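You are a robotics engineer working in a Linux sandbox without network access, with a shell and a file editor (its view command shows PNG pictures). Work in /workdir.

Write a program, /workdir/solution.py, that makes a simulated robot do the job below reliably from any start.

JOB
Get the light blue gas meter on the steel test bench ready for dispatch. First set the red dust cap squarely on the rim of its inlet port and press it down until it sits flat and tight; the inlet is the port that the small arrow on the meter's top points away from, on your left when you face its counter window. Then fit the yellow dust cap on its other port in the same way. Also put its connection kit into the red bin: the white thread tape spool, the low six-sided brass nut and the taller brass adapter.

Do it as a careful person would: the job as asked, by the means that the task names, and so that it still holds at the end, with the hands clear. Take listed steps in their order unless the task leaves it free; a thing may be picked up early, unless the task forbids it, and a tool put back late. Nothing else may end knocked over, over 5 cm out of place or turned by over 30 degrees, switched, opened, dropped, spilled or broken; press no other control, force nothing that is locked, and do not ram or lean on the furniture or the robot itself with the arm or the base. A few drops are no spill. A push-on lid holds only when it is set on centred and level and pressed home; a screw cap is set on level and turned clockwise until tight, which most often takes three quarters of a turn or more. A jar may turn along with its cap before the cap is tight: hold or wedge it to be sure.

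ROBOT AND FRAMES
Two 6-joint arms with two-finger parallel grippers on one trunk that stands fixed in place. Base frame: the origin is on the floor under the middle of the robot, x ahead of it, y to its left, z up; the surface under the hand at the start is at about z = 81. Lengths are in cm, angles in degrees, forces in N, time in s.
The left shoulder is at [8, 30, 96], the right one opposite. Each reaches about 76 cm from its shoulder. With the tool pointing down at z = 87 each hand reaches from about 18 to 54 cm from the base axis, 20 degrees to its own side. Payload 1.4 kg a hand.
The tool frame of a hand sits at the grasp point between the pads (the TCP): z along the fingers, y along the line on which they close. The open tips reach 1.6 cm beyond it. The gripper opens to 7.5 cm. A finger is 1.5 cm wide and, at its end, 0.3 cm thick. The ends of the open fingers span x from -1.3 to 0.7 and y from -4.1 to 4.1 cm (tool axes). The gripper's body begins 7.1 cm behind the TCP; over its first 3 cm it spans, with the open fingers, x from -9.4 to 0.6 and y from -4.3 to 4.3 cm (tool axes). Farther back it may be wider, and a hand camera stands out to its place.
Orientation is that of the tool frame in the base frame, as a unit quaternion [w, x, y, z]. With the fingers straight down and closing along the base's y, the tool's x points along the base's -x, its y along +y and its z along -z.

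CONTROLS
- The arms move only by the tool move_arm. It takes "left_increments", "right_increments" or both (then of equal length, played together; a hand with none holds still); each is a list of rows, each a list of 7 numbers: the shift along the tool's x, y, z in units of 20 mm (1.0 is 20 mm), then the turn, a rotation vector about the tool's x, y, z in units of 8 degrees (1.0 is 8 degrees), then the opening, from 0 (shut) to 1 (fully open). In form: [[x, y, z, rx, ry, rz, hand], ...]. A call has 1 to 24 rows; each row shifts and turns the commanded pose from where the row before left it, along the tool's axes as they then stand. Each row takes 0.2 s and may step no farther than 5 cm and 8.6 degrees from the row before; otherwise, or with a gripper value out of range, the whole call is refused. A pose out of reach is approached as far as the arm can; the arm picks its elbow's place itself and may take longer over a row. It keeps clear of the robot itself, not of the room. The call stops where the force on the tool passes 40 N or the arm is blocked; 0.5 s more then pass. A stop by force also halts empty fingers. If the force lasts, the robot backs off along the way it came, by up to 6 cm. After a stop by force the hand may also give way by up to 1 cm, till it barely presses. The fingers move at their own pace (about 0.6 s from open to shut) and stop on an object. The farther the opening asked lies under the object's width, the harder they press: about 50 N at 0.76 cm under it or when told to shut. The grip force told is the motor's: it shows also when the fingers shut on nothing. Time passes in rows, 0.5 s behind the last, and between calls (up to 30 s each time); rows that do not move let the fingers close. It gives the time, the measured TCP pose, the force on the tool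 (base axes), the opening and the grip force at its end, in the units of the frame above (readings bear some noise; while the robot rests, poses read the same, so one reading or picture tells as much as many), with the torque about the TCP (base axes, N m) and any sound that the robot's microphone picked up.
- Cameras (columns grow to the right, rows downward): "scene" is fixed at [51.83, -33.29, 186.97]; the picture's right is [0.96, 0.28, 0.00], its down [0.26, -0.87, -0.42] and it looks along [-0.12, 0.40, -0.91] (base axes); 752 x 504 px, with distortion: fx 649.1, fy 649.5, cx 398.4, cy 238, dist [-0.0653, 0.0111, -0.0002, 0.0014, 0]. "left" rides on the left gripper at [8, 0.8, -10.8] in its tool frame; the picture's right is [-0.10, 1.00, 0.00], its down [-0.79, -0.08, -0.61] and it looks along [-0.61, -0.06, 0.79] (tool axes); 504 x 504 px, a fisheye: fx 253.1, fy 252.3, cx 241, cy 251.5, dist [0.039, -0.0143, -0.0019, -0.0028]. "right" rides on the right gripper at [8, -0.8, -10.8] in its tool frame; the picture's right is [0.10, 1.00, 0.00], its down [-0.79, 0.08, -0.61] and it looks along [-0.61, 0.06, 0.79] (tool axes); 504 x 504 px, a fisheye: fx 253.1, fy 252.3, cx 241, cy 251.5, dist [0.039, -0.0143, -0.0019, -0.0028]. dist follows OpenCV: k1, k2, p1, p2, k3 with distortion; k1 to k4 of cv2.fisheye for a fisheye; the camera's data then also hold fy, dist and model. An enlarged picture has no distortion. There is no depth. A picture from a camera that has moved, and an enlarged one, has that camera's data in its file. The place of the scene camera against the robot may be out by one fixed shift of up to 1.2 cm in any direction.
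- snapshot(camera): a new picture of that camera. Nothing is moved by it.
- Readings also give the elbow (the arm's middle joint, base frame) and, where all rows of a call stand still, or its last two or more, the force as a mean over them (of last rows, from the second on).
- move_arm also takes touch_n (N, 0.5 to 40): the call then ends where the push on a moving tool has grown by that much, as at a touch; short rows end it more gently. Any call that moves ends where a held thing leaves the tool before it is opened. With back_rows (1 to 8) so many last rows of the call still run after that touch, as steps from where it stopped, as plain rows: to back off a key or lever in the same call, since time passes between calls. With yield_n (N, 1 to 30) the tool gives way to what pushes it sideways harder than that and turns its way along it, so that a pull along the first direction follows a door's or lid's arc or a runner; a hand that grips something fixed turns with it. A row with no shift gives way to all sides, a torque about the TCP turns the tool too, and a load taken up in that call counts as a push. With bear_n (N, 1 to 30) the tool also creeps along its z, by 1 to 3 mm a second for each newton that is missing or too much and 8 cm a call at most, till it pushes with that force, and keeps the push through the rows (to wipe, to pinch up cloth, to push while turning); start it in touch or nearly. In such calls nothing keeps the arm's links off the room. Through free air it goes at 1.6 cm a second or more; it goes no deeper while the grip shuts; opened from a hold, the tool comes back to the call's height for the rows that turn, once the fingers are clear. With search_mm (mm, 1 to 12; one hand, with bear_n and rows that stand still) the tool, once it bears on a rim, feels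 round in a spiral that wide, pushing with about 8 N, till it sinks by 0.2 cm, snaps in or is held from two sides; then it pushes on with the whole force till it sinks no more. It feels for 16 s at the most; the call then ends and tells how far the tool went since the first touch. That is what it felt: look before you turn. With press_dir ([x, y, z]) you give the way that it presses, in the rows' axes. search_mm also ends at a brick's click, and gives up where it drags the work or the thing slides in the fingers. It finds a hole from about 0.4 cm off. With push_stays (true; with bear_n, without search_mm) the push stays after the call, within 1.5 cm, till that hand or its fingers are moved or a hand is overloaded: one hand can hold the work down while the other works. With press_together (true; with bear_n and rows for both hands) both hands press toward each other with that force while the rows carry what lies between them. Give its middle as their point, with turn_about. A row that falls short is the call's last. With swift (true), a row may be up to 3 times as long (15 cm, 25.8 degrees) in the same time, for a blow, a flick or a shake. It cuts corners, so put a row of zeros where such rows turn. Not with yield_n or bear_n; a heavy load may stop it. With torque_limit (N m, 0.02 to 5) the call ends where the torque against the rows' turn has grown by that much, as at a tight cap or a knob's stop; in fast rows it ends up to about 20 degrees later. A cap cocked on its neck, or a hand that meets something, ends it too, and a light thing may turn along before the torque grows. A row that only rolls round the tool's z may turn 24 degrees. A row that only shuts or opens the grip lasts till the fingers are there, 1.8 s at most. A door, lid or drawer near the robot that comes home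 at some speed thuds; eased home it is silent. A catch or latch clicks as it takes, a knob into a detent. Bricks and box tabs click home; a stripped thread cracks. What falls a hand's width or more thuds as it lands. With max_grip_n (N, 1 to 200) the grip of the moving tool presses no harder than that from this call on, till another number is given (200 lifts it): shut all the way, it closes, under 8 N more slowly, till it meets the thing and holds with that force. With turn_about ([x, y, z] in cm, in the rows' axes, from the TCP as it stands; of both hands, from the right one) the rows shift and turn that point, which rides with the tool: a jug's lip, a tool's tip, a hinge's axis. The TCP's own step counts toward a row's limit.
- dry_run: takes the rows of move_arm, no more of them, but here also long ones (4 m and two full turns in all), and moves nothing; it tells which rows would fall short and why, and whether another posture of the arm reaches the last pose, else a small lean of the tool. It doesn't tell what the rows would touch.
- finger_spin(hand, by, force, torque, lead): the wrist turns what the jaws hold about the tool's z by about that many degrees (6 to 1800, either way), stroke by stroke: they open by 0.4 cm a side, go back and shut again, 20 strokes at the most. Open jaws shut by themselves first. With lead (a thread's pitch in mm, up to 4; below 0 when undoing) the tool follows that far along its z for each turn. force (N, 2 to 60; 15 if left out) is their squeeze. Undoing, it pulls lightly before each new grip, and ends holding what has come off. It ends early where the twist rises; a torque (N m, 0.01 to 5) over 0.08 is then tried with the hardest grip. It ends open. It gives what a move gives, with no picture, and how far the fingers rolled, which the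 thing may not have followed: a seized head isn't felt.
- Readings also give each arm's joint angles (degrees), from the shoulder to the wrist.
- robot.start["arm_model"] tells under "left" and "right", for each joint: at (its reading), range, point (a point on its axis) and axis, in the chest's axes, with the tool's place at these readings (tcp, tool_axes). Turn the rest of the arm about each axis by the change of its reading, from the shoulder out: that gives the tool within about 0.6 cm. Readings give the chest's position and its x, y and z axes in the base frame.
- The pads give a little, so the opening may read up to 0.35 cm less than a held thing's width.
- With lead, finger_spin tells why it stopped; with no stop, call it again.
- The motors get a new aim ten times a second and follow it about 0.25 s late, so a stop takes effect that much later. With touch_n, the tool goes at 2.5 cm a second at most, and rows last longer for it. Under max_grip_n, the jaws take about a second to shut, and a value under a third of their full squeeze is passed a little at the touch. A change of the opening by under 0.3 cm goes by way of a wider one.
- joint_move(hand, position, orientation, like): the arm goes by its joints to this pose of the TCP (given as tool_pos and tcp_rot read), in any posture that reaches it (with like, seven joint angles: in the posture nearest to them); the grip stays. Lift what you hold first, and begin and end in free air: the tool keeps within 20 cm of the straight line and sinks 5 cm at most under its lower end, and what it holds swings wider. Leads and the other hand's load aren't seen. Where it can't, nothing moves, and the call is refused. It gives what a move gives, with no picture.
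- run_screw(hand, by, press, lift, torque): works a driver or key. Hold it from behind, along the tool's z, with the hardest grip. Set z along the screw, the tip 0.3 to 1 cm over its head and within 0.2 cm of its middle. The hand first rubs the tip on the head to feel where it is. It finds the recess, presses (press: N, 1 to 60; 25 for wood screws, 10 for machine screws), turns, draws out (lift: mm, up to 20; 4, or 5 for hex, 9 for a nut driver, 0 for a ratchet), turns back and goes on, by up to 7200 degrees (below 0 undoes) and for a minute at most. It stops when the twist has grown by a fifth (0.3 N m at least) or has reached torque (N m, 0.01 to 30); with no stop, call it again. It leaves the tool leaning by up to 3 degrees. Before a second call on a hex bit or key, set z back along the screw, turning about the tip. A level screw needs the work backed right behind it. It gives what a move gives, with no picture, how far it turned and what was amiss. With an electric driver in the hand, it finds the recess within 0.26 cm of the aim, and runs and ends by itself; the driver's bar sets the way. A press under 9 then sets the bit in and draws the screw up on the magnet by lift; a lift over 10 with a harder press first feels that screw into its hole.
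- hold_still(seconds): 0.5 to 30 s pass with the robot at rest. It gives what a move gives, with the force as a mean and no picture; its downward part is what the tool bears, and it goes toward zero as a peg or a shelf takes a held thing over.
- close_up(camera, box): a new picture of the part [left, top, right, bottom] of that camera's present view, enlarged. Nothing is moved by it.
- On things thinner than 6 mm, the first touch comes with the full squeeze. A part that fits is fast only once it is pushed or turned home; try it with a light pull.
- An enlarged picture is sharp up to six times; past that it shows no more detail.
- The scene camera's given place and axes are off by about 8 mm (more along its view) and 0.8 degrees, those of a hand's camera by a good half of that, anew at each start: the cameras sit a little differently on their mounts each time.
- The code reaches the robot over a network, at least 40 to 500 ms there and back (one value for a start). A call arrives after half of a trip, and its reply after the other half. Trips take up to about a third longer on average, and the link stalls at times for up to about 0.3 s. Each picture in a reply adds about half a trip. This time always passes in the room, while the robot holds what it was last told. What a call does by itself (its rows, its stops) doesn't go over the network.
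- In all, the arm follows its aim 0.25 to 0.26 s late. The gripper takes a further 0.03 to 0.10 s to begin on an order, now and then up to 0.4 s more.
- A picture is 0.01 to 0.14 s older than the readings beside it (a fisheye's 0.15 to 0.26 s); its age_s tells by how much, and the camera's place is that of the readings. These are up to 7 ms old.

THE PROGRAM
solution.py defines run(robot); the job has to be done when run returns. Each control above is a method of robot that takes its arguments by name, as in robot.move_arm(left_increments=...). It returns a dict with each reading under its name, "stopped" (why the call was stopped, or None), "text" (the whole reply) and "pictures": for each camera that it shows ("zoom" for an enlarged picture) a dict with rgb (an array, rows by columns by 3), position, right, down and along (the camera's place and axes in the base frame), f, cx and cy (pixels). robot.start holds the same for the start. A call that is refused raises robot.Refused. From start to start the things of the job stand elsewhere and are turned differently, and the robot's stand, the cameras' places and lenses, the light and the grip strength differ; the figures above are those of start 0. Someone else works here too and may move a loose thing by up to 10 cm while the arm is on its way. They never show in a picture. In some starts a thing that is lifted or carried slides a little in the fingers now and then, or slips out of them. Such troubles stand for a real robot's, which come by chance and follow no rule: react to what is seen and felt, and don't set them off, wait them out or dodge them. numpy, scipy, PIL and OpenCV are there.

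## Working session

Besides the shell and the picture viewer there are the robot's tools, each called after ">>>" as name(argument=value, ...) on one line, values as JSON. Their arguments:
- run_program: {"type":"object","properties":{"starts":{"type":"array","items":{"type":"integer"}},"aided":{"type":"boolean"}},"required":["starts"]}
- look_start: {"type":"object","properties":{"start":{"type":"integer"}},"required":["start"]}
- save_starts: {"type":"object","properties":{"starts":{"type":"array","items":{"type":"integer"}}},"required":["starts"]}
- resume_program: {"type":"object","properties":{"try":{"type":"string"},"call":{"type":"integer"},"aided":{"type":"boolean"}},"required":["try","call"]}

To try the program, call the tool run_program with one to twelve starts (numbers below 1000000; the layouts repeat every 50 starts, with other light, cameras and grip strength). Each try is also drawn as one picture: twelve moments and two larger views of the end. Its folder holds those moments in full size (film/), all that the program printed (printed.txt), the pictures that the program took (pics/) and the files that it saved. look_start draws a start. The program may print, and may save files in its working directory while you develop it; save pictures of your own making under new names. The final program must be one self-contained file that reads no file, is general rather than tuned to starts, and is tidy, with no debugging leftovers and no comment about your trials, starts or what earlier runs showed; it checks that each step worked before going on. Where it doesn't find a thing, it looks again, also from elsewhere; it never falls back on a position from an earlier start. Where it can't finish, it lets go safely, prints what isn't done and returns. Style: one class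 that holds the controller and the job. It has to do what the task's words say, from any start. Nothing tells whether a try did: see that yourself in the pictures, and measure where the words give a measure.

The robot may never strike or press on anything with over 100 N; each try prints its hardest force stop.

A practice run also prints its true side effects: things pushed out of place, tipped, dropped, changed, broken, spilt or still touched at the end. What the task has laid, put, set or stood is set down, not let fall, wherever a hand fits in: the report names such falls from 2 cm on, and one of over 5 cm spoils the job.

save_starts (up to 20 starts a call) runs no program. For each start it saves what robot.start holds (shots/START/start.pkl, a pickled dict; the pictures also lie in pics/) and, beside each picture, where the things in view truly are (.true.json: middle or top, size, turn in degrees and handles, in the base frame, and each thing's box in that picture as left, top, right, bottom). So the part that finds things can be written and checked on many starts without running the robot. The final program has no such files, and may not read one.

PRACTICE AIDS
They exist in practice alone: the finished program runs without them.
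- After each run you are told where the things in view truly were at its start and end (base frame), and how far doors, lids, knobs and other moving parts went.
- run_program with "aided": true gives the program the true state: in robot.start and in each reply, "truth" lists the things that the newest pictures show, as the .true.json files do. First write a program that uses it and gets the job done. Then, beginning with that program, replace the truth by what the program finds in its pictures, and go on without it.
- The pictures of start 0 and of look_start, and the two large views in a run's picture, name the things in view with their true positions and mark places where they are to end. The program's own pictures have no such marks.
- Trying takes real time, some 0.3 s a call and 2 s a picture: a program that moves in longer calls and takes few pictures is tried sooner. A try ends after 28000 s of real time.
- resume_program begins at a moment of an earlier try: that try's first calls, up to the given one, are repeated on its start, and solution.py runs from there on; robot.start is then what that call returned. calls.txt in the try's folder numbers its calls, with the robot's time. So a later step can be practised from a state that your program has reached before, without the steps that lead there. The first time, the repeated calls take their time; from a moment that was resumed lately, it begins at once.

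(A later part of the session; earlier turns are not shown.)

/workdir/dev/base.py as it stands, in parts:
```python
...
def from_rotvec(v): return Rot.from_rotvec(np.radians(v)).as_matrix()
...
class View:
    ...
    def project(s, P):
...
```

```bash
cd /workdir/dev; python - <<'E'
import pickle,numpy as np
np.set_printoptions(suppress=True,linewidth=220,precision=2,formatter={'float':lambda x:'%6.2f'%x})
for s in (17,6):
    L=dict(pickle.load(open(f'../runs/010_start{s}/log.pkl','rb')))
    print(s)
    for k,(h,q0,qc,qm) in enumerate(L['data']):
        if qc is None or q0 is None or qm is None: print('none');continue
        if s==6 and k<25: continue
        print(h[0],' '.join('%4.0f'%x for x in qm),'err',(qm-qc),'moved',(qm-q0))
E
```

```text
17
l    0   12   87   72   90   -0 err [  0.10   0.60   0.47  -0.36  -0.01  -0.24] moved [ -0.18 -14.99  -5.76  11.80  -0.36  -0.06]
none
none
none
l  -16   30   59   72   90   -2 err [ -1.75  -7.01   8.88  -0.29   0.17  -1.27] moved [-26.83 -17.59  27.89  -5.65  -0.22  -2.63]
l  -16   32   78   51   90   -1 err [ -2.15  -8.50   9.14  -0.57   0.05  -1.49] moved [  0.23   1.30  18.58 -21.40   0.09   0.36]
l  -17   30   59   72   90   -2 err [ -1.88  -6.96   9.11  -0.56   0.16  -1.17] moved [ -0.36  -1.25 -18.35  21.13  -0.10  -0.26]
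l    0   20   74   68   90   -0 err [ -1.17  -5.62   5.05   2.39  -0.32  -0.53] moved [ 16.60 -10.77  14.80  -3.81  -0.25   1.28]
l    0   23   93   45   90   -0 err [ -1.00  -7.71   6.92   1.33  -0.25  -0.26] moved [  0.11   3.50  18.68 -23.44   0.05   0.22]
l    0   19   76   67   90   -0 err [ -1.18  -5.93   6.69   1.41  -0.19  -0.45] moved [ -0.12  -3.81 -17.03  22.47   0.08  -0.13]
l   15   19   74   68   89   -2 err [ -0.02  -6.72   5.91   1.81   0.21   1.18] moved [ 14.71  -0.21  -1.63   0.69  -0.69  -1.38]
l   14   22   85   53   89   -2 err [  0.36  -7.85   7.02   1.11   0.36   1.16] moved [ -0.30   2.88  11.11 -14.69  -0.09  -0.66]
l   15   20   75   67   89   -2 err [  0.01  -6.08   6.60   1.28   0.17   0.75] moved [  0.33  -2.23 -10.42  14.16   0.05   0.23]
l  -13    3   93   76   90   -3 err [ -1.99  -4.97   1.94   4.14   0.01  -1.52] moved [-28.02 -16.79  17.92   8.15   0.69  -0.55]
l  -51   -2   99   82   91   -5 err [ -5.63  -4.45  -0.21   4.13   0.76  -4.95] moved [-37.39  -4.73   6.79   6.30   0.96  -2.19]
r  -11    8   91   71   88  -10 err [  0.01   0.49   0.40  -0.11   0.29   0.32] moved [-10.57 -18.34  -2.28  11.81  -1.91  -9.98]
r   -9  -15   99   32   82   -4 err [ -0.18   0.46  -0.44   0.56   0.08  -0.28] moved [  1.45 -23.82   7.76 -39.03  -6.65   6.14]
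r   -7  -12   97   31   84   -3 err [ -0.32   0.08   0.22   0.73  -0.46  -0.38] moved [  2.63   3.37  -2.05  -1.03   1.98   1.10]
r   13   30   51   27   84   -2 err [ -0.17  -0.52   0.01  -0.04   0.48   0.39] moved [ 19.30  41.70 -46.06  -4.22  -0.16   1.23]
r   11   32   51   27   81   -2 err [  0.08  -0.36   0.09  -0.26  -0.03   0.22] moved [ -1.55   1.98   0.21   0.20  -2.31  -0.57]
r   11   32   50   27   82   -2 err [ -0.23   0.24   0.44   0.20  -0.72  -0.29] moved [  0.14   0.14  -0.78  -0.74   0.93   0.32]
r   12   31   49   27   82   -2 err [ -0.37   0.73   0.59   0.19  -0.26   0.12] moved [  0.42  -0.31  -1.36   0.38   0.12  -0.12]
r   12   31   49   26   82   -1 err [ -0.26   0.71   0.16  -0.28  -0.25  -0.18] moved [  0.44  -0.43   0.56  -0.59   0.07   0.81]
r   14   31   49   27   82    0 err [ -0.30   0.36   0.82  -0.35  -0.17  -0.08] moved [  1.90   0.01  -0.09   0.23  -0.18   1.60]
r   14   31   49   26   82    0 err [  0.12  -0.50   0.29  -0.22   0.27  -0.20] moved [ -0.27   0.06  -0.09  -0.53  -0.42   0.20]
r   13   31   49   28   84   -2 err [  0.04   0.06  -0.56  -0.16  -0.22   0.45] moved [ -0.72  -0.02   0.09   1.53   1.78  -2.00]
r   12   31   51   27   82   -1 err [ -0.02  -0.21  -0.16   0.33  -0.08  -0.26] moved [ -0.82   0.19   1.39  -0.41  -1.14   0.31]
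r   11   30   52   27   82    0 err [  0.16   1.05  -0.11  -0.13   0.42  -0.35] moved [ -1.44  -0.93   1.81  -0.22  -0.52   1.35]
r   11   29   51   27   82   -0 err [  0.16   0.91   0.29   0.43   0.20   0.14] moved [ -0.05  -0.95  -1.24  -0.50   0.03  -0.07]
r   11   28   51   25   84   -0 err [ -0.30   0.68   0.22   0.18  -0.24   0.38] moved [  0.62  -0.92   0.26  -1.71   1.76   0.01]
r   11   28   52   25   84   -0 err [  0.19   0.42   0.26  -0.65   0.12   0.46] moved [ -0.23  -0.62   0.96   0.03   0.20  -0.24]
r   10   28   52   25   84    0 err [  0.17  -0.22  -0.29   0.50  -0.18  -0.14] moved [ -1.24   0.34  -0.59   0.47  -0.11   0.73]
r   11   29   51   27   83    0 err [ -0.19  -0.44   0.02   0.01   0.44   0.26] moved [  0.82   0.40  -0.85   1.32  -0.72  -0.37]
r   12   29   51   26   85    0 err [ -0.06  -0.77   0.19  -0.09   0.14   0.38] moved [  1.12   0.17  -0.06  -0.32   1.64  -0.11]
r   11   29   52   26   85   -1 err [  0.08  -0.67   0.20  -0.18  -0.32   0.34] moved [ -0.29   0.38   0.71  -0.08  -0.18  -0.84]
r   -6  -12   96   30   84   -2 err [  0.22   0.33  -0.14  -0.71   0.26   0.49] moved [-17.61 -40.94  44.78   3.72  -0.07  -1.38]
r   -8   -7  142  -19   83   -3 err [  0.34  -0.47  -0.33   0.36   0.43   0.65] moved [ -1.98   4.36  45.10 -49.27  -1.73  -0.75]
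r   -8   -8  141  -18   83   -4 err [  0.13   0.51   0.49   0.19   0.14   0.36] moved [ -0.05  -0.21  -0.39   1.02  -0.14  -0.68]
r   -8   -8  140  -18   82   -4 err [  0.08  -0.03   0.43  -0.17   0.31   0.16] moved [  0.14   0.06  -0.77   0.01  -0.96   0.01]
r   -8   -7  139  -19   80   -5 err [  0.06  -0.27   0.72   0.08   0.49   0.59] moved [  0.27   0.09  -0.94  -0.62  -1.33  -1.32]
r   -8   -7  140  -20   80   -5 err [  0.14  -0.39  -0.25   0.09   0.27   0.09] moved [ -0.20   0.21   0.21  -0.92  -0.19  -0.16]
r   -9   -7  140  -20   82   -4 err [  0.35  -0.35  -0.25  -0.19   0.01  -0.06] moved [ -1.10   0.42   0.19   0.19   1.68   0.73]
r   -9   -7  140  -20   81   -4 err [  0.17   0.00  -0.04   0.14   0.48   0.35] moved [  0.02  -0.02   0.03   0.02  -0.46  -0.10]
r  -10   -6  141  -19   81   -3 err [  0.32  -0.45  -0.26  -0.45   0.26  -0.05] moved [ -0.82   1.32   1.57   0.63  -0.18   1.77]
r  -10   -6  141  -19   81   -3 err [ -0.09  -0.09   0.40  -0.24  -0.35   0.22] moved [  0.20   0.05  -0.01  -0.04   0.05  -0.11]
r   -7   -5  140  -18   84   -3 err [  0.06  -0.48   0.96  -0.62   0.02   0.50] moved [  2.29   0.95  -0.99   0.55   2.40  -0.04]
r   -8   -4  140  -18   84   -4 err [  0.23  -0.63   0.97  -0.05  -0.38   0.29] moved [ -0.85   0.07  -0.35  -0.06   0.30  -1.01]
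r   -8   -6  141  -19   85   -5 err [  0.03   0.68  -0.32   0.20  -0.48   0.33] moved [ -0.05  -1.43   0.74  -0.51   1.10  -1.60]
r   -9   -6  141  -19   85   -4 err [  0.33   0.40  -0.34   0.12  -0.06  -0.24] moved [ -0.46  -0.15   0.28   0.03   0.19   1.16]
r   -7   -7  140  -18   86   -4 err [ -0.13   0.41   0.44   0.11  -0.07  -0.23] moved [  1.52  -0.54  -0.89   1.03   0.30   0.55]
r   -7   -7  141  -18   84   -4 err [  0.28   0.41  -0.42  -0.35   0.47   0.21] moved [ -0.08  -0.22   0.49   0.15  -1.52   0.17]
r   -7   -6  141  -18   85   -4 err [  0.17  -0.43  -0.49   0.25  -0.09   0.35] moved [  0.03   1.04   0.55  -0.21   0.88  -0.20]
r   -8   -5  141  -19   84   -4 err [  0.27  -0.29  -0.41   0.74   0.11  -0.25] moved [ -0.30   0.37   0.03  -1.00  -1.30   0.27]
r  -15   -1  101   60   88   -5 err [  0.08  -0.52   0.49  -0.10  -0.58   0.21] moved [ -7.49   4.49 -40.44  79.06   4.10  -1.16]
r  -45    2  100   78   90    0 err [  0.26  -0.51   0.61  -0.06  -0.11   0.03] moved [-29.63   3.07  -0.60  17.63   2.24   4.70]
6
none
none
none
r   13   31   49   28   84   -2 err [  0.16   0.14  -0.43  -0.18  -0.25   0.31] moved [ -0.82   0.00   0.63   1.16   1.55  -2.20]
r   12   31   51   27   83   -1 err [ -0.01  -0.07  -0.11   0.04  -0.00  -0.17] moved [ -0.94   0.26   1.30  -0.68  -1.04   0.55]
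r   11   30   53   26   82    0 err [  0.10   0.65   0.60  -0.71   0.45  -0.28] moved [ -1.50  -1.48   2.48  -0.50  -0.57   1.33]
r   11   29   52   26   82    0 err [  0.09   0.67   0.85  -0.41   0.08   0.18] moved [ -0.06  -0.79  -1.39  -0.76  -0.13  -0.10]
r   11   29   52   25   84   -0 err [ -0.13   1.01   0.28   0.52  -0.01   0.38] moved [  0.86  -0.35  -0.24  -0.54   2.13  -0.03]
r   11   28   52   25   84   -0 err [  0.19   0.54  -0.16  -0.32  -0.17   0.26] moved [ -0.40  -0.84   0.46   0.02  -0.32  -0.44]
r   10   28   52   25   84    0 err [  0.14  -0.31  -0.20   0.09  -0.20  -0.16] moved [ -1.28   0.12  -0.08  -0.27   0.17   0.92]
r   11   28   51   26   83    0 err [ -0.18  -0.71   0.53  -0.47   0.56   0.19] moved [  0.86   0.22  -0.43   1.24  -0.59  -0.42]
r   12   28   52   26   84   -0 err [ -0.12  -1.10   1.21  -0.64  -0.36  -0.02] moved [  1.05   0.10   0.45  -0.39   1.02  -0.44]
r   12   29   52   26   85   -1 err [  0.23  -0.65   0.19  -0.17  -0.15   0.23] moved [ -0.08   0.74  -0.32   0.47   0.49  -0.55]
r   -7  -12   96   31   84   -3 err [ -0.12   0.32  -0.75   0.08  -0.00   0.18] moved [-18.10 -40.97  44.18   4.51  -0.51  -1.58]
r   -8   -8  142  -19   83   -3 err [  0.27  -0.55  -0.26   0.37   0.47   0.56] moved [ -1.71   4.28  45.79 -50.05  -1.43  -0.52]
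r   -8   -8  141  -19   83   -4 err [  0.35   0.61   0.73  -0.27   0.42   0.41] moved [  0.23  -0.02  -0.22   0.55   0.11  -0.55]
r   -8   -8  140  -18   82   -4 err [  0.18   0.04   0.46  -0.28   0.55   0.24] moved [  0.03   0.02  -0.99   0.36  -1.00   0.04]
r   -8   -7  139  -19   81   -5 err [  0.20  -0.25   0.47   0.28   0.90   0.46] moved [  0.32   0.05  -1.21  -0.31  -1.16  -1.53]
r   -8   -7  140  -19   81   -5 err [  0.53  -0.42  -0.37   0.46   0.91   0.17] moved [  0.05   0.15   0.34  -0.75   0.03   0.06]
r   -9   -7  140  -20   82   -4 err [  0.65  -0.36   0.05  -0.33   0.11   0.16] moved [ -1.19   0.44   0.61  -0.31   1.14   0.87]
r   -9   -7  140  -20   82   -4 err [  0.47  -0.05   0.31  -0.26   0.65   0.55] moved [  0.02  -0.06   0.07  -0.24  -0.38  -0.12]
r  -10   -5  141  -19   81   -3 err [  0.43  -0.34  -0.33  -0.50   0.39  -0.16] moved [ -1.02   1.49   1.15   0.98  -0.23   1.46]
r  -10   -5  141  -19   81   -3 err [ -0.04  -0.06   0.34  -0.28  -0.31   0.25] moved [  0.14  -0.03   0.00  -0.03  -0.04   0.04]
r   -7   -4  140  -18   84   -3 err [  0.16  -0.30   0.87  -0.61  -0.02   0.09] moved [  2.34   1.09  -1.02   0.60   2.31  -0.49]
r   -8   -4  139  -19   84   -4 err [  0.20   0.07   0.40  -0.28  -0.25   0.33] moved [ -0.99   0.59  -0.83  -0.31   0.46  -0.56]
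r   -8   -6  141  -19   85   -5 err [  0.09   0.82  -0.47   0.21  -0.40   0.61] moved [  0.04  -1.98   1.15  -0.26   1.06  -1.35]
r   -9   -6  141  -19   85   -4 err [  0.36   0.66  -0.05  -0.33   0.01   0.02] moved [ -0.49  -0.02   0.73  -0.44   0.18   1.14]
r   -7   -6  140  -18   86   -4 err [ -0.07   0.87   0.48  -0.29  -0.04  -0.05] moved [  1.55  -0.34  -1.15   1.08   0.27   0.46]
r   -8   -7  141  -18   84   -4 err [  0.11   0.61  -0.53  -0.24   0.33   0.11] moved [ -0.32  -0.49   0.34   0.66  -1.69  -0.10]
r   -7   -6  141  -18   85   -4 err [  0.15  -0.35  -0.30   0.13  -0.01   0.26] moved [  0.18   0.92   0.86  -0.44   1.10  -0.19]
r   -8   -5  142  -19   84   -3 err [  0.26  -0.31  -0.13   0.62   0.43  -0.20] moved [ -0.28   0.28   0.12  -1.00  -1.07   0.41]
r  -15   -1  101   60   88   -4 err [  0.36  -0.55   0.64  -0.38  -0.35   0.69] moved [ -7.21   4.47 -40.58  78.91   4.01  -0.74]
r  -45    2  100   77   90   -0 err [ -0.00  -0.55   0.84  -0.73  -0.43  -0.23] moved [-30.17   3.07  -0.53  17.23   1.69   3.96]
```

```bash
cd /workdir
cd dev; python - <<'E'
from base import *
import json
from scipy.optimize import least_squares
np.set_printoptions(suppress=True,linewidth=220,precision=1)
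for i in range(20):
    S=pickle.load(open(f'../shots/{i}/start.pkl','rb'))
    for h in ('left','right'):
        v=View(S['pictures'][h]); T=json.load(open(f'../shots/{i}/pics/000_{h}.true.json'))['things']
        T=[t for t in T if max(t['size'])<7 and min(t['box'][:2])>2 and max(t['box'][2:])<501]
        if len(T)<3: continue
        P=np.array([t['centre'] for t in T]); U=np.array([[(t['box'][0]+t['box'][2])/2,(t['box'][1]+t['box'][3])/2] for t in T])
        p0,R0=v.pos.copy(),v.R.copy(); tcp=np.array(S[h+'_tool_pos'])
        def f(x):
            D=from_rotvec(x[:3]); v.R=D@R0; v.pos=tcp+D@(p0-tcp)+x[3:]
            return np.r_[(v.project(P)-U).ravel()/1.5,x[3:]/0.5,x[:3]/4]
        r=least_squares(f,np.zeros(6),loss='soft_l1')
        print(i,h[0],len(T),'rot',r.x[:3],'pos',r.x[3:],'rms',np.sqrt(np.mean(r.fun[:-6]**2)).round(1))
E
```

```text
Traceback (most recent call last):
  File "<stdin>", line 9, in <module>
KeyError: 'box'
```

```bash
cd /workdir/dev; python - <<'E'
from base import *
import json
from scipy.optimize import least_squares
np.set_printoptions(suppress=True,linewidth=220,precision=1)
for i in range(20):
    S=pickle.load(open(f'../shots/{i}/start.pkl','rb'))
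    for h in ('left','right'):
        v=View(S['pictures'][h]); T=json.load(open(f'../shots/{i}/pics/000_{h}.true.json'))['things']
        T=[t for t in T if 'box' in t and max(t['size'])<7 and min(t['box'][:2])>2 and max(t['box'][2:])<501]
        if len(T)<3: continue
        P=np.array([t['centre'] for t in T]); U=np.array([[(t['box'][0]+t['box'][2])/2,(t['box'][1]+t['box'][3])/2] for t in T])
        p0,R0=v.pos.copy(),v.R.copy(); tcp=np.array(S[h+'_tool_pos'])
        def f(x):
            D=from_rotvec(x[:3]); v.R=D@R0; v.pos=tcp+D@(p0-tcp)+x[3:]
            return np.r_[(v.project(P)-U).ravel()/1.5,x[3:]/0.5,x[:3]/4]
        r=least_squares(f,np.zeros(6),loss='soft_l1')
        print(i,h[0],len(T),'rot',r.x[:3],'pos',r.x[3:],'rms',np.sqrt(np.mean(r.fun[:-6]**2)).round(1))
E
```

```text
Traceback (most recent call last):
  File "<stdin>", line 9, in <module>
KeyError: 'size'
```

```bash
cd /workdir/dev; python - <<'E'
import json
for t in json.load(open('../shots/3/pics/000_left.true.json'))['things']: print(str(t)[:230])
E
python - <<'E'
from base import *
import json
from scipy.optimize import least_squares
np.set_printoptions(suppress=True,linewidth=220,precision=1)
for i in range(20):
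    S=pickle.load(open(f'../shots/{i}/start.pkl','rb'))
    for h in ('left','right'):
        v=View(S['pictures'][h]); T=json.load(open(f'../shots/{i}/pics/000_{h}.true.json'))['things']
        T=[t for t in T if 'box' in t and 'size' in t and max(t['size'])<7 and min(t['box'][:2])>2 and max(t['box'][2:])<501]
        if len(T)<3: continue
        P=np.array([t['centre'] for t in T]); U=np.array([[(t['box'][0]+t['box'][2])/2,(t['box'][1]+t['box'][3])/2] for t in T])
        p0,R0=v.pos.copy(),v.R.copy(); tcp=np.array(S[h+'_tool_pos'])
        def f(x):
            D=from_rotvec(x[:3]); v.R=D@R0; v.pos=tcp+D@(p0-tcp)+x[3:]
            return np.r_[(v.project(P)-U).ravel()/1.5,x[3:]/0.5,x[:3]/4]
        r=least_squares(f,np.zeros(6),loss='soft_l1')
        print(i,h[0],len(T),'rot',r.x[:3],'pos',r.x[3:],'rms',np.sqrt(np.mean(r.fun[:-6]**2)).round(1))
E
```

```text
{'name': 'gas meter', 'centre': [51.7, -2.4, 95.0], 'size': [21.4, 18.6, 28.0], 'yaw': 160.0, 'tilt': 0, 'foot_top_z': [81.0, 109.0], 'box': [-50, 254, 134, 528]}
{'name': 'thread tape', 'centre': [43.0, 35.6, 81.7], 'size': [5.4, 5.4, 1.5], 'yaw': 131.0, 'tilt': 0, 'foot_top_z': [81.0, 82.5], 'box': [273, 185, 338, 248]}
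{'name': 'flat-cell bin', 'centre': [61.9, 25.0, 85.0], 'size': [12.0, 16.0, 8.0], 'yaw': 0.0, 'tilt': 0, 'foot_top_z': [81.0, 89.0], 'handles': [[61.9, 17.3, 85.0]], 'box': [183, 311, 281, 362]}
{'name': 'union nut', 'centre': [48.5, 22.3, 81.9], 'size': [4.4, 3.8, 1.8], 'yaw': -84.0, 'tilt': 0, 'foot_top_z': [81.0, 82.8], 'box': [185, 265, 195, 297]}
{'name': 'brass adapter', 'centre': [47.2, 48.7, 83.0], 'size': [4.0, 3.5, 4.0], 'yaw': -55.0, 'tilt': 0, 'foot_top_z': [81.0, 85.0], 'box': [400, 223, 439, 267]}
{'name': 'dust cap', 'centre': [46.0, -27.0, 81.8], 'size': [4.3, 4.3, 1.6], 'yaw': -90.0, 'tilt': 0, 'foot_top_z': [81.0, 82.6]}
{'name': 'dust cap', 'centre': [48.0, -21.0, 81.8], 'size': [4.3, 4.3, 1.6], 'yaw': -90.0, 'tilt': 0, 'foot_top_z': [81.0, 82.6]}
{'name': 'clamp button', 'centre': [39.6, 47.5, 76.7], 'handles': [[38.9, 47.5, 76.7]], 'moves': 'slides', 'axis': [1.0, 0.0, 0.0], 'now': -0.0, 'shut_open': [0.0, 0.4], 'box': [382, 146, 410, 163]}
{'name': 'blanking cap', 'centre': [70.0, -37.0, 81.3], 'size': [5.0, 4.8, 0.6], 'yaw': -90.0, 'tilt': 0, 'foot_top_z': [81.0, 81.6]}
{'name': 'jack knob', 'centre': [69.5, -18.0, 85.2], 'handles': [[68.0, -18.0, 85.2]], 'moves': 'turns', 'axis': [1.0, 0.0, 0.0], 'pivot': [70.2, -18.0, 85.2], 'now': 1079.3, 'shut_open': [0.0, 1080.0], 'box': [57, 396, 81, 413]}
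{'name': 'left flap latch', 'centre': [41.4, 41.8, 58.4], 'handles': [[39.8, 40.8, 58.4]], 'moves': 'slides', 'axis': [0.0, -1.0, 0.0], 'now': 0.0, 'shut_open': [0.0, 2.0], 'box': [279, 120, 314, 137]}
{'name': 'flow nozzle', 'centre': [71.9, 29.0, 83.1], 'size': [3.4, 3.4, 4.2], 'yaw': -70.0, 'tilt': 0, 'foot_top_z': [81.0, 85.2]}
{'name': 'flow nozzle', 'centre': [72.4, 36.0, 83.1], 'size': [3.4, 3.4, 4.2], 'yaw': -90.0, 'tilt': 0, 'foot_top_z': [81.0, 85.2]}
{'name': 'pipe clamp', 'centre': [69.9, -46.2, 81.7], 'size': [8.0, 6.6, 1.5], 'yaw': 110.0, 'tilt': 0, 'foot_top_z': [81.0, 82.5]}
{'name': 'worn gasket', 'centre': [71.4, 19.0, 81.1], 'size': [3.5, 3.5, 0.2], 'yaw': -90.0, 'tilt': 0, 'foot_top_z': [81.0, 81.2]}
{'name': 'jack link', 'centre': [82.0, -24.6, 86.2], 'moves': 'turns', 'axis': [0.0, 1.0, 0.0], 'pivot': [89.6, -24.6, 83.6], 'now': -0.0, 'shut_open': [-10.0, 1.0], 'box': [55, 399, 66, 408]}
0 l 4 rot [ 2.  -5.  -0.3] pos [-0.1 -0.1 -0.3] rms 0.5
3 l 3 rot [ 0.6  3.3 -3. ] pos [-1.  -0.1  2.9] rms 1.2
4 l 3 rot [ 0.5  1.1 -1.6] pos [ 1.2  0.3 -0.1] rms 2.6
4 r 4 rot [ 2.5 -2.3  3.4] pos [-0.3 -0.1  0.1] rms 2.0
5 l 3 rot [-0.2 -4.5  1.9] pos [-0.7 -0.2 -0.3] rms 0.3
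8 l 4 rot [-0.5  1.5 -6.1] pos [-0.1  0.6  0.8] rms 2.8
8 r 3 rot [-1.5 -2.  -4.2] pos [-0.1 -0.   0.2] rms 1.1
10 r 4 rot [ 2.2  0.1 -1.2] pos [ 0.3  0.1 -0.2] rms 0.7
11 r 3 rot [-1.6 -3.9  1.3] pos [-0.4 -0.1  0.4] rms 3.1
12 l 3 rot [1.  0.7 1.7] pos [-1.   0.1  1.1] rms 2.5
13 l 4 rot [ 1.3 -4.7 -5.1] pos [-1.3  0.2 -0.8] rms 1.9
14 l 4 rot [ 1.4  1.9 -2.6] pos [ 0.3 -0.  -0.2] rms 1.0
15 l 3 rot [ 2.9 -1.  -2.6] pos [-0.   0.   0.1] rms 0.1
16 l 3 rot [ 1.   1.6 -1.1] pos [-0.1 -0.2 -0. ] rms 0.1
17 l 3 rot [-0.8  3.4 -5.3] pos [ 1.4  0.5 -0.3] rms 4.1
17 r 3 rot [-2.2  1.1 -1.5] pos [ 0.3  0.4 -0. ] rms 0.2
18 l 3 rot [ 0.8  2.1 -2.6] pos [-0.7 -0.9  0.2] rms 1.0
18 r 3 rot [-3.8 -1.2 -4.1] pos [-0.2 -0.6  0.2] rms 0.4
19 r 3 rot [ 0.5 -2.2  1.4] pos [-0.1 -0.   0.2] rms 2.1
```

```bash
cd /workdir/dev; python - <<'E'
import pickle,numpy as np
for r in ('002','003','004','008','009'):
    L=pickle.load(open(f'../runs/{r}_start0/log.pkl','rb'))
    out=[]
    for t,x in L:
        if isinstance(x,dict) and x.get('pictures'):
            p=list(x['pictures'].values())[0]; out.append(f"{t}({list(x['pictures'])[0][0]},f{p['f']:.0f},z{p['position'][2]:.0f},el{np.degrees(np.arcsin(p['along'][2])):.0f})")
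    print(r,' '.join(out))
E
python - <<'E'
import pickle
from PIL import Image
im=Image.new('RGB',(1512,1008))
for j,(r,t) in enumerate([('003','pre'),('003','held'),('003','p0'),('008','free'),('008','over'),('002','r2z')]):
    L=dict(pickle.load(open(f'/workdir/runs/{r}_start0/log.pkl','rb')))
    p=list(L[t]['pictures'].values())[0]; g=Image.fromarray(p['rgb']).rotate(180); im.paste(g,((j%3)*504,(j//3)*504))
im.save('/tmp/a.png')
E
```

```text
002 z(z,f1803,z187,el-65) zr(z,f682,z99,el-52) r1(r,f253,z88,el-2) s1(s,f649,z187,el-65) r2(r,f253,z112,el7) r2z(z,f450,z112,el7) l2(l,f253,z113,el12) l2z(z,f289,z113,el12) s2(s,f649,z187,el-65)
003 top(z,f1240,z187,el-65) side(z,f1240,z187,el-65) side2(z,f3596,z187,el-65) side3(z,f1240,z187,el-65) pre(z,f613,z87,el-3) low(z,f640,z83,el-0) held(z,f638,z83,el-0) lifted(z,f651,z92,el-3) p0(z,f630,z114,el-2) p1(z,f630,z114,el-2) p2(z,f630,z113,el-3) p3(z,f630,z112,el-3) p5(z,f630,z112,el-3) s5(z,f3621,z187,el-65) q0(z,f637,z112,el-3) q1(z,f638,z112,el-3) q2(z,f637,z112,el-3) q3(z,f637,z112,el-2) q4(z,f637,z111,el-1) q5(z,f637,z111,el-1) q6(z,f637,z111,el-0) q7(z,f637,z111,el0) q8(z,f637,z111,el1)
004 a(z,f630,z112,el-3) b8(z,f630,z111,el2) b14(z,f630,z109,el9) b20(z,f630,z105,el17) b28(z,f632,z101,el34) s(z,f636,z99,el47)
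008 in(z,f864,z111,el-5) free(z,f863,z110,el-3) over(z,f831,z113,el-3) touch(z,f837,z112,el-1) f4(z,f840,z112,el-1) f8(z,f842,z112,el-2) f12(z,f847,z112,el-2) f15(z,f847,z111,el-2) f18(z,f850,z111,el-2) f20(z,f830,z112,el-0) after(z,f829,z114,el-5) pull-3(z,f852,z110,el-6) pull-6(z,f860,z111,el-2)
009 touch(z,f840,z112,el-1) f14(z,f841,z112,el-1) f19(z,f841,z112,el-1) f24(z,f840,z112,el-1) f29(z,f841,z112,el-1) f34(z,f840,z112,el-1)
```

View /tmp/a.png

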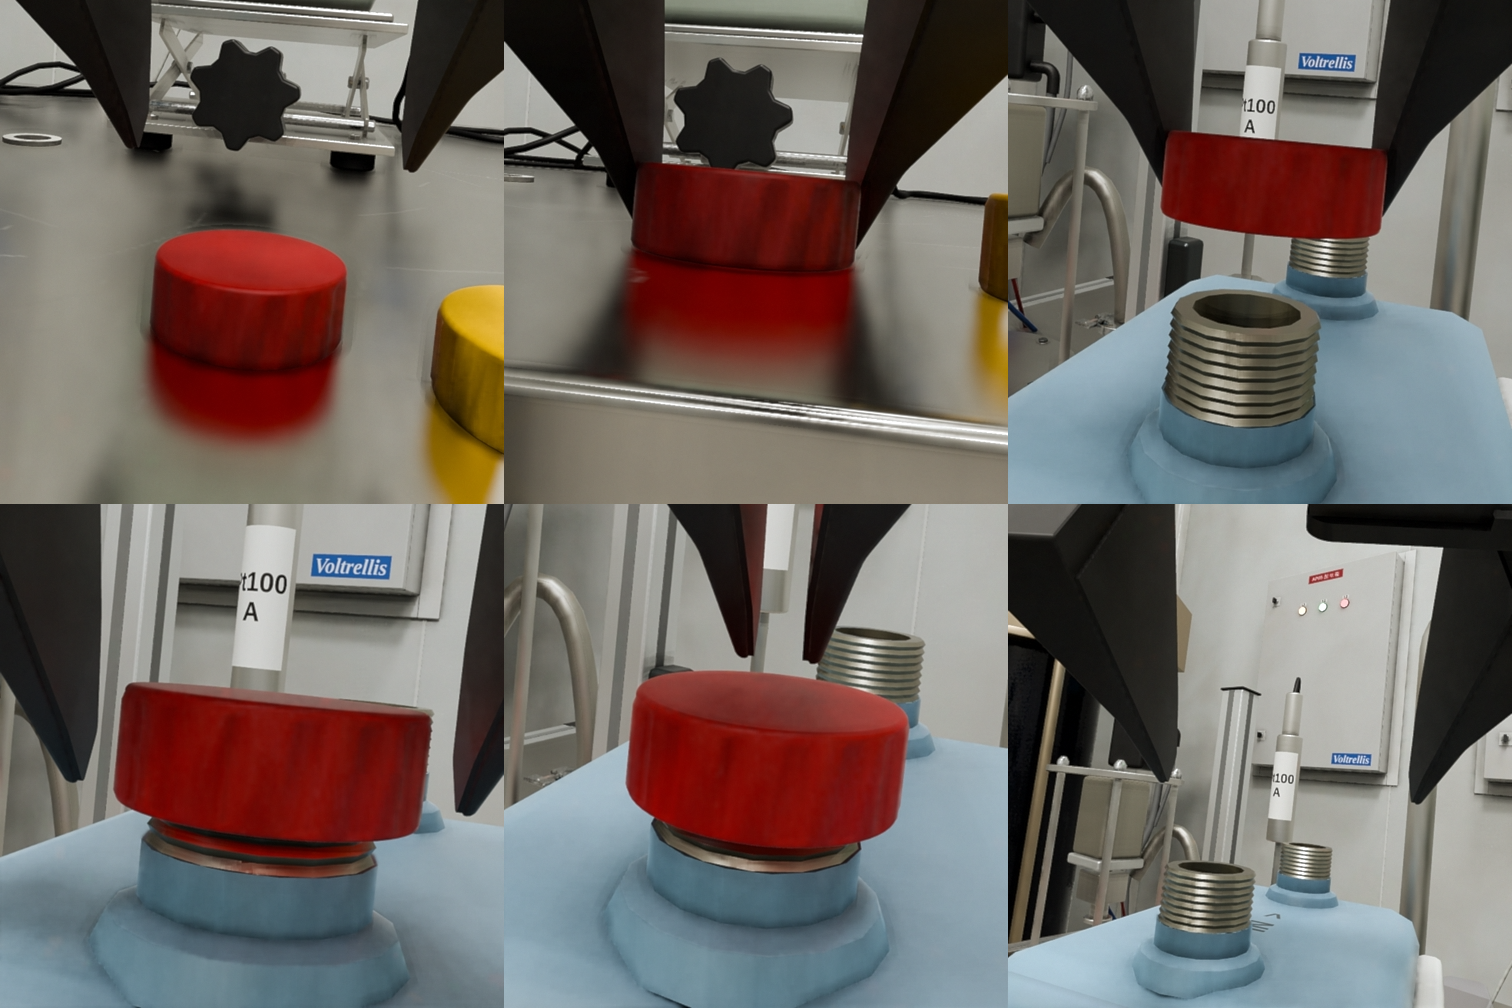

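```bash
mkdir -p /workdir/src; cd /workdir
cat > src/a_head.py <<'E'
"""Cap both ports of the light blue gas meter and put its connection kit into the red bin.

Lengths are in cm, angles in degrees and forces in N, in the base frame unless said otherwise.
"""
from types import SimpleNamespace

import cv2
import numpy as np
from scipy.spatial.transform import Rotation

UP = np.array([0.0, 0.0, 1.0])
SIDE = {'left': 1.0, 'right': -1.0}


# ---------------------------------------------------------------- rotations

def turn(axis, degrees):
    """Rotation about the x, y or z axis (0, 1, 2); an array of angles gives a stack."""
    angle = np.radians(degrees)
    i, j = (axis + 1) % 3, (axis + 2) % 3
    matrix = np.zeros(np.shape(angle) + (3, 3))
    matrix[..., axis, axis] = 1
    matrix[..., i, i] = matrix[..., j, j] = np.cos(angle)
    matrix[..., j, i], matrix[..., i, j] = np.sin(angle), -np.sin(angle)
    return matrix


def to_vector(matrix):
    return Rotation.from_matrix(matrix).as_rotvec(degrees=True)


def to_matrix(vector):
    return Rotation.from_rotvec(vector, degrees=True).as_matrix()


def attitude(tilt, heading):
    """Tool axes with the fingers raised by tilt from straight down toward heading, closing level."""
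    return turn(2, heading) @ turn(1, 180 - tilt)


def length(vectors):
    return np.linalg.norm(vectors, axis=-1)


def unit(vectors):
    return vectors / (length(vectors)[..., None] + 1e-9)


def wrap(degrees, period=360):
    return (degrees + period / 2) % period - period / 2

E
cat > src/b_camera.py <<'E'

# ---------------------------------------------------------------- cameras

def make_view(picture):
    u, _, vt = np.linalg.svd(np.array([picture['right'], picture['down'], picture['along']], float).T)
    return SimpleNamespace(
        rgb=picture['rgb'].astype(np.float32), eye=np.array(picture['position'], float), axes=u @ vt,
        focal=np.array([picture['f'], picture.get('fy', picture['f'])]), centre=np.array([picture['cx'], picture['cy']]),
        fisheye=picture.get('model') == 'fisheye', dist=np.array(picture.get('dist', [0] * 5), float))


def project(view, points):
    x, y, z = np.moveaxis((points - view.eye) @ view.axes, -1, 0)
    k = view.dist
    if view.fisheye:
        radius = np.hypot(x, y) + 1e-9
        angle = np.arctan2(radius, z)
        gain = angle * np.polyval([*k[3::-1], 1], np.minimum(angle ** 2, 2.0)) / radius
        return np.stack([x * gain, y * gain], -1) * view.focal + view.centre
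    u, v = x / np.maximum(z, 1e-3), y / np.maximum(z, 1e-3)
    square = np.minimum(u * u + v * v, 1.5)
    gain = np.polyval([k[4], k[1], k[0], 1], square)
    return np.stack([u * gain + 2 * k[2] * u * v + k[3] * (square + 2 * u * u),
                     v * gain + 2 * k[3] * u * v + k[2] * (square + 2 * v * v)], -1) * view.focal + view.centre


def sight_line(view, pixel):
    """Unit direction in which a pixel looks."""
    flat = (np.asarray(pixel, float) - view.centre) / view.focal
    if view.fisheye:
        angle = radius = length(flat) + 1e-9
        for _ in range(8):
            angle = radius / np.polyval([*view.dist[3::-1], 1], angle ** 2)
        return view.axes @ np.append(flat * np.sin(angle) / radius, np.cos(angle))
    return view.axes @ unit(np.append(cv2.undistortPoints(flat.reshape(1, 1, 2), np.eye(3), view.dist), 1))


def sample(image, pixels):
    pixels = pixels.astype(np.float32)
    return cv2.remap(image, pixels[..., 0], pixels[..., 1], cv2.INTER_LINEAR, borderMode=cv2.BORDER_REPLICATE)


def inside(view, pixels, border=2):
    return np.all((pixels >= border) & (pixels < np.array(view.rgb.shape[1::-1]) - border), -1)


def white_balance(rgb):
    """Channel gains that make the commonest colour of a wide picture, steel and concrete, grey."""
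    pixels = rgb[::3, ::3].reshape(-1, 3)
    pixels = pixels[(pixels.min(1) > 50) & (pixels.max(1) < 240)]
    gains = 1 / np.median(pixels / pixels.mean(1, keepdims=True), axis=0)
    return gains.astype(np.float32)


def tint(rgb, colour):
    """How far each pixel has the colour, from 0 to 1."""
    red, green, blue = np.moveaxis(rgb, -1, 0)
    top = rgb.max(-1) + 12
    if colour == 'red':
        amount = (red - 1.6 * green + 0.6 * np.minimum(green, blue)) / top / 0.35
    elif colour == 'yellow':
        amount = np.minimum(np.minimum(red, green) - blue, 2 * (green - blue) - 0.7 * (red - blue)) / top / 0.25
    elif colour == 'blue':
        amount = np.minimum(blue - red, 3 * (blue - green) + 8) / top / 0.16
    else:
        amount = rgb.min(-1) / 200
    return np.clip(amount, 0, 1).astype(np.float32)

E
cat > src/c_shapes.py <<'E'

# ---------------------------------------------------------------- shapes of the things

def part(corners, profile, coloured=slice(None), at=(0, 0)):
    """A solid whose level sections are scaled copies of a convex polygon.

    The profile lists (scale, height) from the bottom outward, up the outside and inward over the top;
    coloured picks those of its segments that have the thing's colour.
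    """
    corners, profile = np.array(corners, float), np.array(profile, float)
    rings = np.dstack([profile[:, None, :1] * corners + at, np.repeat(profile[:, 1:], len(corners), 1)])
    following = np.roll(rings, -1, 1)
    sides = np.roll(corners, -1, 0) - corners
    normals = unit(np.cross(np.c_[sides, np.zeros(len(sides))], rings[1:] + following[1:] - rings[:-1] - following[:-1]))
    walls = sides[:, ::-1] * [1, -1]
    colours = np.zeros(len(profile) - 1)
    colours[coloured] = 1
    grain = np.array([profile[:, 0].max(), profile[:, 1].max()]) / 200
    section = cv2.fillPoly(np.zeros((206, 206), np.uint8), [np.rint(profile / grain + 2).astype(np.int32)], 1)
    section[:, :3] = section[:, 3:4]
    return SimpleNamespace(rings=rings, normals=normals, colours=colours, at=np.array(at), grain=grain,
                           middles=(rings[1:] + following[1:] + rings[:-1] + following[:-1]) / 4,
                           walls=walls / np.sum(walls * corners, 1, keepdims=True),
                           section=cv2.erode(section, np.ones((5, 5), np.uint8)))


def polygon(sides):
    angles = np.arange(sides) * 2 * np.pi / sides
    return np.c_[np.cos(angles), np.sin(angles)]


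def rounded(half_x, half_y, radius):
    angles = np.radians(np.add.outer([0, 90, 180, 270], np.linspace(0, 90, 6)))
    middles = np.array([[1, 1], [-1, 1], [-1, -1], [1, -1]]) * [half_x - radius, half_y - radius]
    return (middles[:, None] + radius * np.dstack([np.cos(angles), np.sin(angles)])).reshape(-1, 2)


def block(x0, x1, y0, y1, z1):
    corners = np.array([[1, 1], [-1, 1], [-1, -1], [1, -1]]) * [(x1 - x0) / 2, (y1 - y0) / 2]
    return part(corners, [(0, 0), (1, 0), (1, z1), (0, z1)], at=((x0 + x1) / 2, (y0 + y1) / 2))


def outline(parts, eye, spacing):
    """Points on the edges that show from eye, all in the thing's own frame.

    Returns the points, the edges' directions, a point on the face beside each, and by how much
    more that face has the thing's colour than what lies across the edge.
    """
    edges = []
    for solid in parts:
        rings, normals, middles = solid.rings, solid.normals, solid.middles
        facing = np.sum(normals * (eye - middles), -1) > 0
        colours = solid.colours[:, None] * facing
        faces = np.dstack([facing, colours, normals, middles])
        level = rings[1:-1], np.roll(rings, -1, 1)[1:-1], faces[:-1], faces[1:]
        upright = rings[:-1], rings[1:], np.roll(faces, 1, 1), faces
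        for start, end, one, other in (level, upright):
            crease = (np.sum(one[..., 2:5] * other[..., 2:5], -1) < 0.75) | (one[..., 1] != other[..., 1])
            shown = (one[..., 0] != other[..., 0]) | (crease & (one[..., 0] > 0))
            beside = np.where(one[..., :1] > 0, one[..., 5:], other[..., 5:])
            contrast = (one[..., 1] - other[..., 1]) * np.where(one[..., 0] > 0, 1, -1)
            edges.append(np.dstack([start, end - start, beside, contrast])[shown])
    edges = np.vstack(edges)
    ends = np.cumsum(length(edges[:, 3:6]))
    marks = np.arange(spacing / 2, ends[-1], spacing)
    index = np.searchsorted(ends, marks)
    edges = edges[index]
    directions = unit(edges[:, 3:6])
    points = edges[:, :3] + edges[:, 3:6] - directions * (ends[index] - marks)[:, None]
    depth = length(np.ptp(points, axis=0))
    rays = points[:, None] + unit(eye - points)[:, None] * np.linspace(0.01, 1, 70)[:, None] ** 1.5 * depth
    seen = np.ones(len(points), bool)
    for solid in parts:
        scale = ((rays[..., :2] - solid.at) @ solid.walls.T).max(-1)
        cells = np.clip(np.rint(np.dstack([scale, rays[..., 2]]) / solid.grain + 2), 0, 205).astype(int)
        seen &= ~solid.section[cells[..., 1], cells[..., 0]].any(1)
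    return points[seen], directions[seen], edges[seen, 6:9], edges[seen, 9]

E
cat > src/e_fit.py <<'E'

# ---------------------------------------------------------------- fitting shapes to pictures

def drawn(view, shape, origin, axes):
    """A shape's outline at a pose: points, their pixels, normals toward the face beside them, contrasts."""
    points, directions, beside, contrast = outline(shape.parts, (view.eye - origin) @ axes, shape.spacing)
    points = points @ axes.T + origin
    pixels = project(view, points)
    normals = unit(project(view, points + 0.05 * directions @ axes.T) - pixels)[:, ::-1] * [1, -1]
    toward = np.sum(normals * (project(view, beside @ axes.T + origin) - pixels), -1)
    return points, pixels, normals * np.where(toward < 0, -1, 1)[:, None], contrast


def slopes(view, colour, blur):
    """Gradients of the three channels and of the colour's tint, as two images of four channels."""
    smooth = cv2.GaussianBlur(view.rgb, (0, 0), blur)
    image = np.dstack([np.sqrt(smooth + 10), cv2.GaussianBlur(tint(view.rgb, colour), (0, 0), blur)])
    return [cv2.Sobel(image, cv2.CV_32F, *order) * blur / 8 for order in ((1, 0), (0, 1))]


def edge_strength(dx, dy, normal_x, normal_y):
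    """Strength of an edge across a normal, from 0 to 1, and the signed rise of the tint along it."""
    across, along = dx * normal_x + dy * normal_y, dx * normal_y - dy * normal_x
    plain = np.maximum(length(across[..., :3]) - 1.5 * length(along[..., :3]) - 0.03, 0)
    rise = np.sign(across[..., 3]) * np.maximum(np.abs(across[..., 3]) - np.abs(along[..., 3]), 0)
    return plain / (plain + 0.25), rise / (np.abs(rise) + 0.15)


def search(view, shape, poses, reach):
    """Slide the outline of each pose over the picture by up to reach cm; returns the best (origin, axes)."""
    distance = length(poses[0][0] - view.eye)
    step = max(1.0, view.focal[0] / distance * shape.spacing * 0.3)
    small = [cv2.resize(image, None, fx=1 / step, fy=1 / step, interpolation=cv2.INTER_AREA)
             for image in slopes(view, shape.colour, 0.7 * step)]
    span = min(int(reach * view.focal[0] / distance / step) + 1, max(small[0].shape) // 2)
    maps = [[np.pad(layer, 2 * span) for layer in edge_strength(*small, *normal.astype(np.float32))] for normal in polygon(16)]
    best = (-1, None, None)
    for origin, axes in poses:
        _, pixels, normals, contrast = drawn(view, shape, origin, axes)
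        cells = np.rint((pixels + 0.5) / step - 0.5).astype(int) + span
        bins = np.rint(np.arctan2(normals[:, 1], normals[:, 0]) * 8 / np.pi).astype(int) % 16
        total = np.zeros((2 * span + 1,) * 2, np.float32)
        for (u, v), (plain, rise), sign in zip(cells, (maps[b] for b in bins), contrast):
            if 0 <= u < plain.shape[1] - 2 * span and 0 <= v < plain.shape[0] - 2 * span:
                window = np.s_[v:v + 2 * span + 1, u:u + 2 * span + 1]
                total += plain[window] + sign * rise[window] if sign else plain[window]
        _, score, _, peak = cv2.minMaxLoc(total / len(cells))
        if score > best[0]:
            ray = sight_line(view, project(view, origin) + (np.array(peak) - span) * step)
            best = (score, view.eye + ray * length(origin - view.eye), axes)
    return best[1:]


def refine(view, shape, origin, axes, lean):
    """Pull the outline onto the picture's edges. The pose may lean by about lean degrees from where it began.

    Returns the pose, its covariance (shift, then turn) and the share of the outline that lies on an edge.
    """
    first_origin, first_axes = origin, axes
    scale = view.focal[0] / length(origin - view.eye)
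    spread = np.array([2, 2, 2, lean, lean, 8 if shape.period else 0.01])
    for width in (1.0, 0.7, 0.5, 0.35, 0.25, 0.2, 0.2):
        width = max(2.5, width * shape.spacing * scale)
        if width == 2.5 or origin is first_origin or width < 0.4 * shape.spacing * scale:
            dx, dy = slopes(view, shape.colour, max(0.8, width / 5))
        points, pixels, normals, contrast = drawn(view, shape, origin, axes)
        offsets = np.linspace(-width, width, 41)
        lines = pixels[:, None] + normals[:, None] * offsets[:, None]
        plain, rise = edge_strength(sample(dx, lines), sample(dy, lines), normals[:, :1, None], normals[:, 1:, None])
        strength = (plain + contrast[:, None] * rise) * inside(view, lines)
        peaks = (strength >= np.roll(strength, 1, 1)) & (strength >= np.roll(strength, -1, 1))
        peaks[:, [0, -1]] = False
        appeal = strength * peaks * np.exp(-0.5 * (offsets / width) ** 2)
        gaps, support = offsets[appeal.argmax(1)], np.clip(appeal.max(1) / 0.4, 0, 1)
        moves = [np.broadcast_to(axis, points.shape) for axis in np.eye(3)]
        moves += [np.cross(np.radians(axis), points - origin) for axis in axes.T]
        jacobian = np.stack([np.sum((project(view, points + 0.01 * m) - pixels) * normals, 1) * 100 for m in moves], 1)
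        drift = np.r_[origin - first_origin, to_vector(first_axes.T @ axes)]
        noise = np.hypot(0.5, 0.02 * scale) * np.sqrt(len(points) / 10)
        change = np.zeros(6)
        for _ in range(6):
            weights = support / (1 + ((gaps - jacobian @ change) / (0.25 * width)) ** 2) / noise ** 2
            covariance = np.linalg.inv(jacobian.T @ (weights[:, None] * jacobian) + np.diag(spread ** -2.0))
            change = covariance @ (jacobian.T @ (weights * gaps) - drift / spread ** 2)
        origin, axes = origin + change[:3], axes @ to_matrix(change[3:])
    close = np.abs(gaps - jacobian @ change) < 0.5 * width
    shown = inside(view, pixels)
    return SimpleNamespace(origin=origin, axes=axes, covariance=covariance, shown=shown.mean(),
                           support=np.sum(support * close) / max(shown.sum(), 1))

E
cat > src/d_models.py <<'E'

def shape(parts, colour, spacing, half, height, period=0):
    """A thing's model. It looks the same when turned by period; 0 stands for round."""
    return SimpleNamespace(parts=parts, colour=colour, spacing=spacing, half=half, height=height, period=period)


def port_part(x):
    return part(polygon(16), [(0, 0), (2.4, 0), (2.4, 0.4), (2.05, 0.8), (1.55, 0.8), (1.55, 1.6), (1.55, 3.5),
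                              (1.15, 3.5), (1.15, 2.0)], coloured=slice(5), at=(x, 0))


CAP_PART = part(polygon(48), [(0, 0), (2.08, 0), (2.15, 0.07), (2.15, 1.5), (2.05, 1.6), (0, 1.6)])
SHAPES = {
    'red cap': shape([CAP_PART], 'red', 0.2, (2.15, 2.15), 1.6),
    'yellow cap': shape([CAP_PART], 'yellow', 0.2, (2.15, 2.15), 1.6),
    'tape': shape([part(polygon(32), [(1.15, 0), (2.68, 0), (2.68, 0.2), (2.4, 0.2), (2.4, 1.3), (2.68, 1.3), (2.68, 1.5),
                                      (1.15, 1.5), (1.15, 0)])], 'white', 0.25, (2.7, 2.7), 1.5),
    'nut': shape([part(polygon(6), [(1.6, 0), (2.2, 0), (2.2, 1.7), (2.1, 1.8), (1.6, 1.8), (1.6, 0)])],
                 'yellow', 0.2, (2.2, 2.2), 1.8, 60),
    'adapter': shape([part(polygon(16), [(0, 0), (1.45, 0), (1.45, 1.3), (0, 1.3)]),
                      part(polygon(6), [(0, 1.3), (2.0, 1.3), (2.0, 2.1), (1.85, 2.25), (0, 2.25)]),
                      part(polygon(16), [(0, 2.25), (1.05, 2.25), (1.05, 4.0), (0.75, 4.0), (0.75, 2.25)])],
                     'yellow', 0.2, (2.0, 2.0), 4.0, 60),
    'bin': shape([block(-6, -5.6, -8, 8, 8), block(5.6, 6, -8, 8, 8), block(-5.6, 5.6, 7.6, 8, 8),
                  block(-5.6, 5.6, -8, -7.6, 4.5), block(-5.6, 5.6, -7.6, 7.6, 0.3)], 'red', 0.7, (6, 8), 8, 360),
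    'port': shape([port_part(0)], 'blue', 0.2, (2.4, 2.4), 3.5),
    'ports': shape([port_part(-6.5), port_part(6.5)], 'blue', 0.35, (9, 2.4), 3.5, 180),
}

E
cat > dev/vis.py <<'E'
import sys,pickle,json,glob
import numpy as np
exec(''.join(open(f).read() for f in sorted(glob.glob('/workdir/src/[a-f]_*.py'))))
np.set_printoptions(suppress=True,linewidth=200,precision=2)
from PIL import Image, ImageDraw
def overlay(view,items,size=500,text=''):
    k=size/view.rgb.shape[0]
    im=Image.fromarray(np.clip(view.rgb,0,255).astype(np.uint8)).resize((int(view.rgb.shape[1]*k),size),Image.BICUBIC); d=ImageDraw.Draw(im)
    for sh,o,a in items:
        _,px,n,c=drawn(view,sh,o,a)
        for (u,v),ci in zip((px+0.5)*k-0.5,c): d.ellipse([u-1,v-1,u+1,v+1],fill=(0,255,0) if ci else (0,255,255))
    if view.eye[2]<150: im=im.rotate(180)
    w=(im.size[0]-size)//2; im=im.crop((w,0,w+size,size)); ImageDraw.Draw(im).text((3,3),text,fill=(255,0,255))
    return im
def grid(ims,cols=3,out='/tmp/a.png'):
    w,h=ims[0].size; G=Image.new('RGB',(cols*w,((len(ims)-1)//cols+1)*h))
    for j,i in enumerate(ims): G.paste(i,((j%cols)*w,(j//cols)*h))
    G.save(out)
def things(r):
    t=r.get('truth',[]); return t['things'] if isinstance(t,dict) else t
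def load(run): return dict(pickle.load(open(f'/workdir/runs/{run}/log.pkl','rb')))
def pic(r): return make_view(list(r['pictures'].values())[0])
E
cat > /tmp/t1.py <<'E'
import sys,time; sys.path.insert(0,'/workdir/dev')
from vis import *
ims=[]
for run in ('010_start17','010_start6'):
    L=load(run)
    for tag,k in (('flat-cell bin','bin'),('brass adapter','adapter'),('union nut','nut'),('thread tape','tape')):
        v=pic(L[tag]); t=[t for t in things(L[tag]) if t['name']==tag][0]; sh=SHAPES[k]
        o=np.array([*t['centre'][:2],81.]); t0=time.time()
        yaws=[t['yaw']+d for d in ((0,180) if k=='bin' else range(0,60,10) if sh.period else [0])]
        o1,a1=search(v,sh,[(v.eye+(o-v.eye)*s,turn(2,y)) for s in (0.94,1,1.06) for y in yaws],3); t1=time.time()
        f=refine(v,sh,o1,a1,5)
        print(run,k,'d',f.origin-o,'range %.3f'%(length(f.origin-v.eye)/length(o-v.eye)),'rot',to_vector(f.axes@turn(2,-t['yaw'])),'sd',np.sqrt(np.diag(f.covariance)),'sup %.2f t %.2f %.2f'%(f.support,t1-t0,time.time()-t1))
        ims.append(overlay(v,[(sh,f.origin,f.axes)],500))
grid(ims,4)
E
python /tmp/t1.py
```

```text
010_start17 bin d [ 1.7  -1.13 -0.  ] range 1.037 rot [ 2.06 -2.26  3.03] sd [0.07 0.04 0.08 0.39 0.36 0.35] sup 0.43 t 0.14 0.18
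010_start17 adapter d [-0.07 -0.09  0.58] range 0.979 rot [-0.54 -1.15 33.16] sd [0.09 0.03 0.11 0.8  0.84 1.1 ] sup 0.52 t 0.20 0.12
010_start17 nut d [ 0.18 -0.36  0.14] range 1.002 rot [-2.57 -0.63 32.9 ] sd [0.12 0.03 0.11 0.97 0.96 0.9 ] sup 0.62 t 0.12 0.09
010_start17 tape d [ 0.03 -0.66  0.4 ] range 0.996 rot [-2.45 -1.55 -0.  ] sd [0.08 0.05 0.1  0.8  0.94 0.01] sup 0.65 t 0.07 0.14
010_start6 bin d [2.53 0.99 0.37] range 1.040 rot [ 1.53 -0.97  0.07] sd [0.09 0.05 0.09 0.67 0.62 0.47] sup 0.30 t 0.11 0.15
010_start6 adapter d [-0.19  1.03  0.53] range 0.987 rot [ 0.54 -2.56 21.65] sd [0.14 0.06 0.16 1.07 1.18 2.47] sup 0.29 t 0.19 0.12
010_start6 nut d [0.62 0.72 0.15] range 1.015 rot [ 2.56 -2.28 27.23] sd [0.13 0.03 0.11 0.9  0.88 0.99] sup 0.63 t 0.12 0.10
010_start6 tape d [0.96 0.56 0.29] range 1.009 rot [ 3.03 -3.13 -0.  ] sd [0.1  0.04 0.12 1.01 0.81 0.01] sup 0.70 t 0.06 0.14
```

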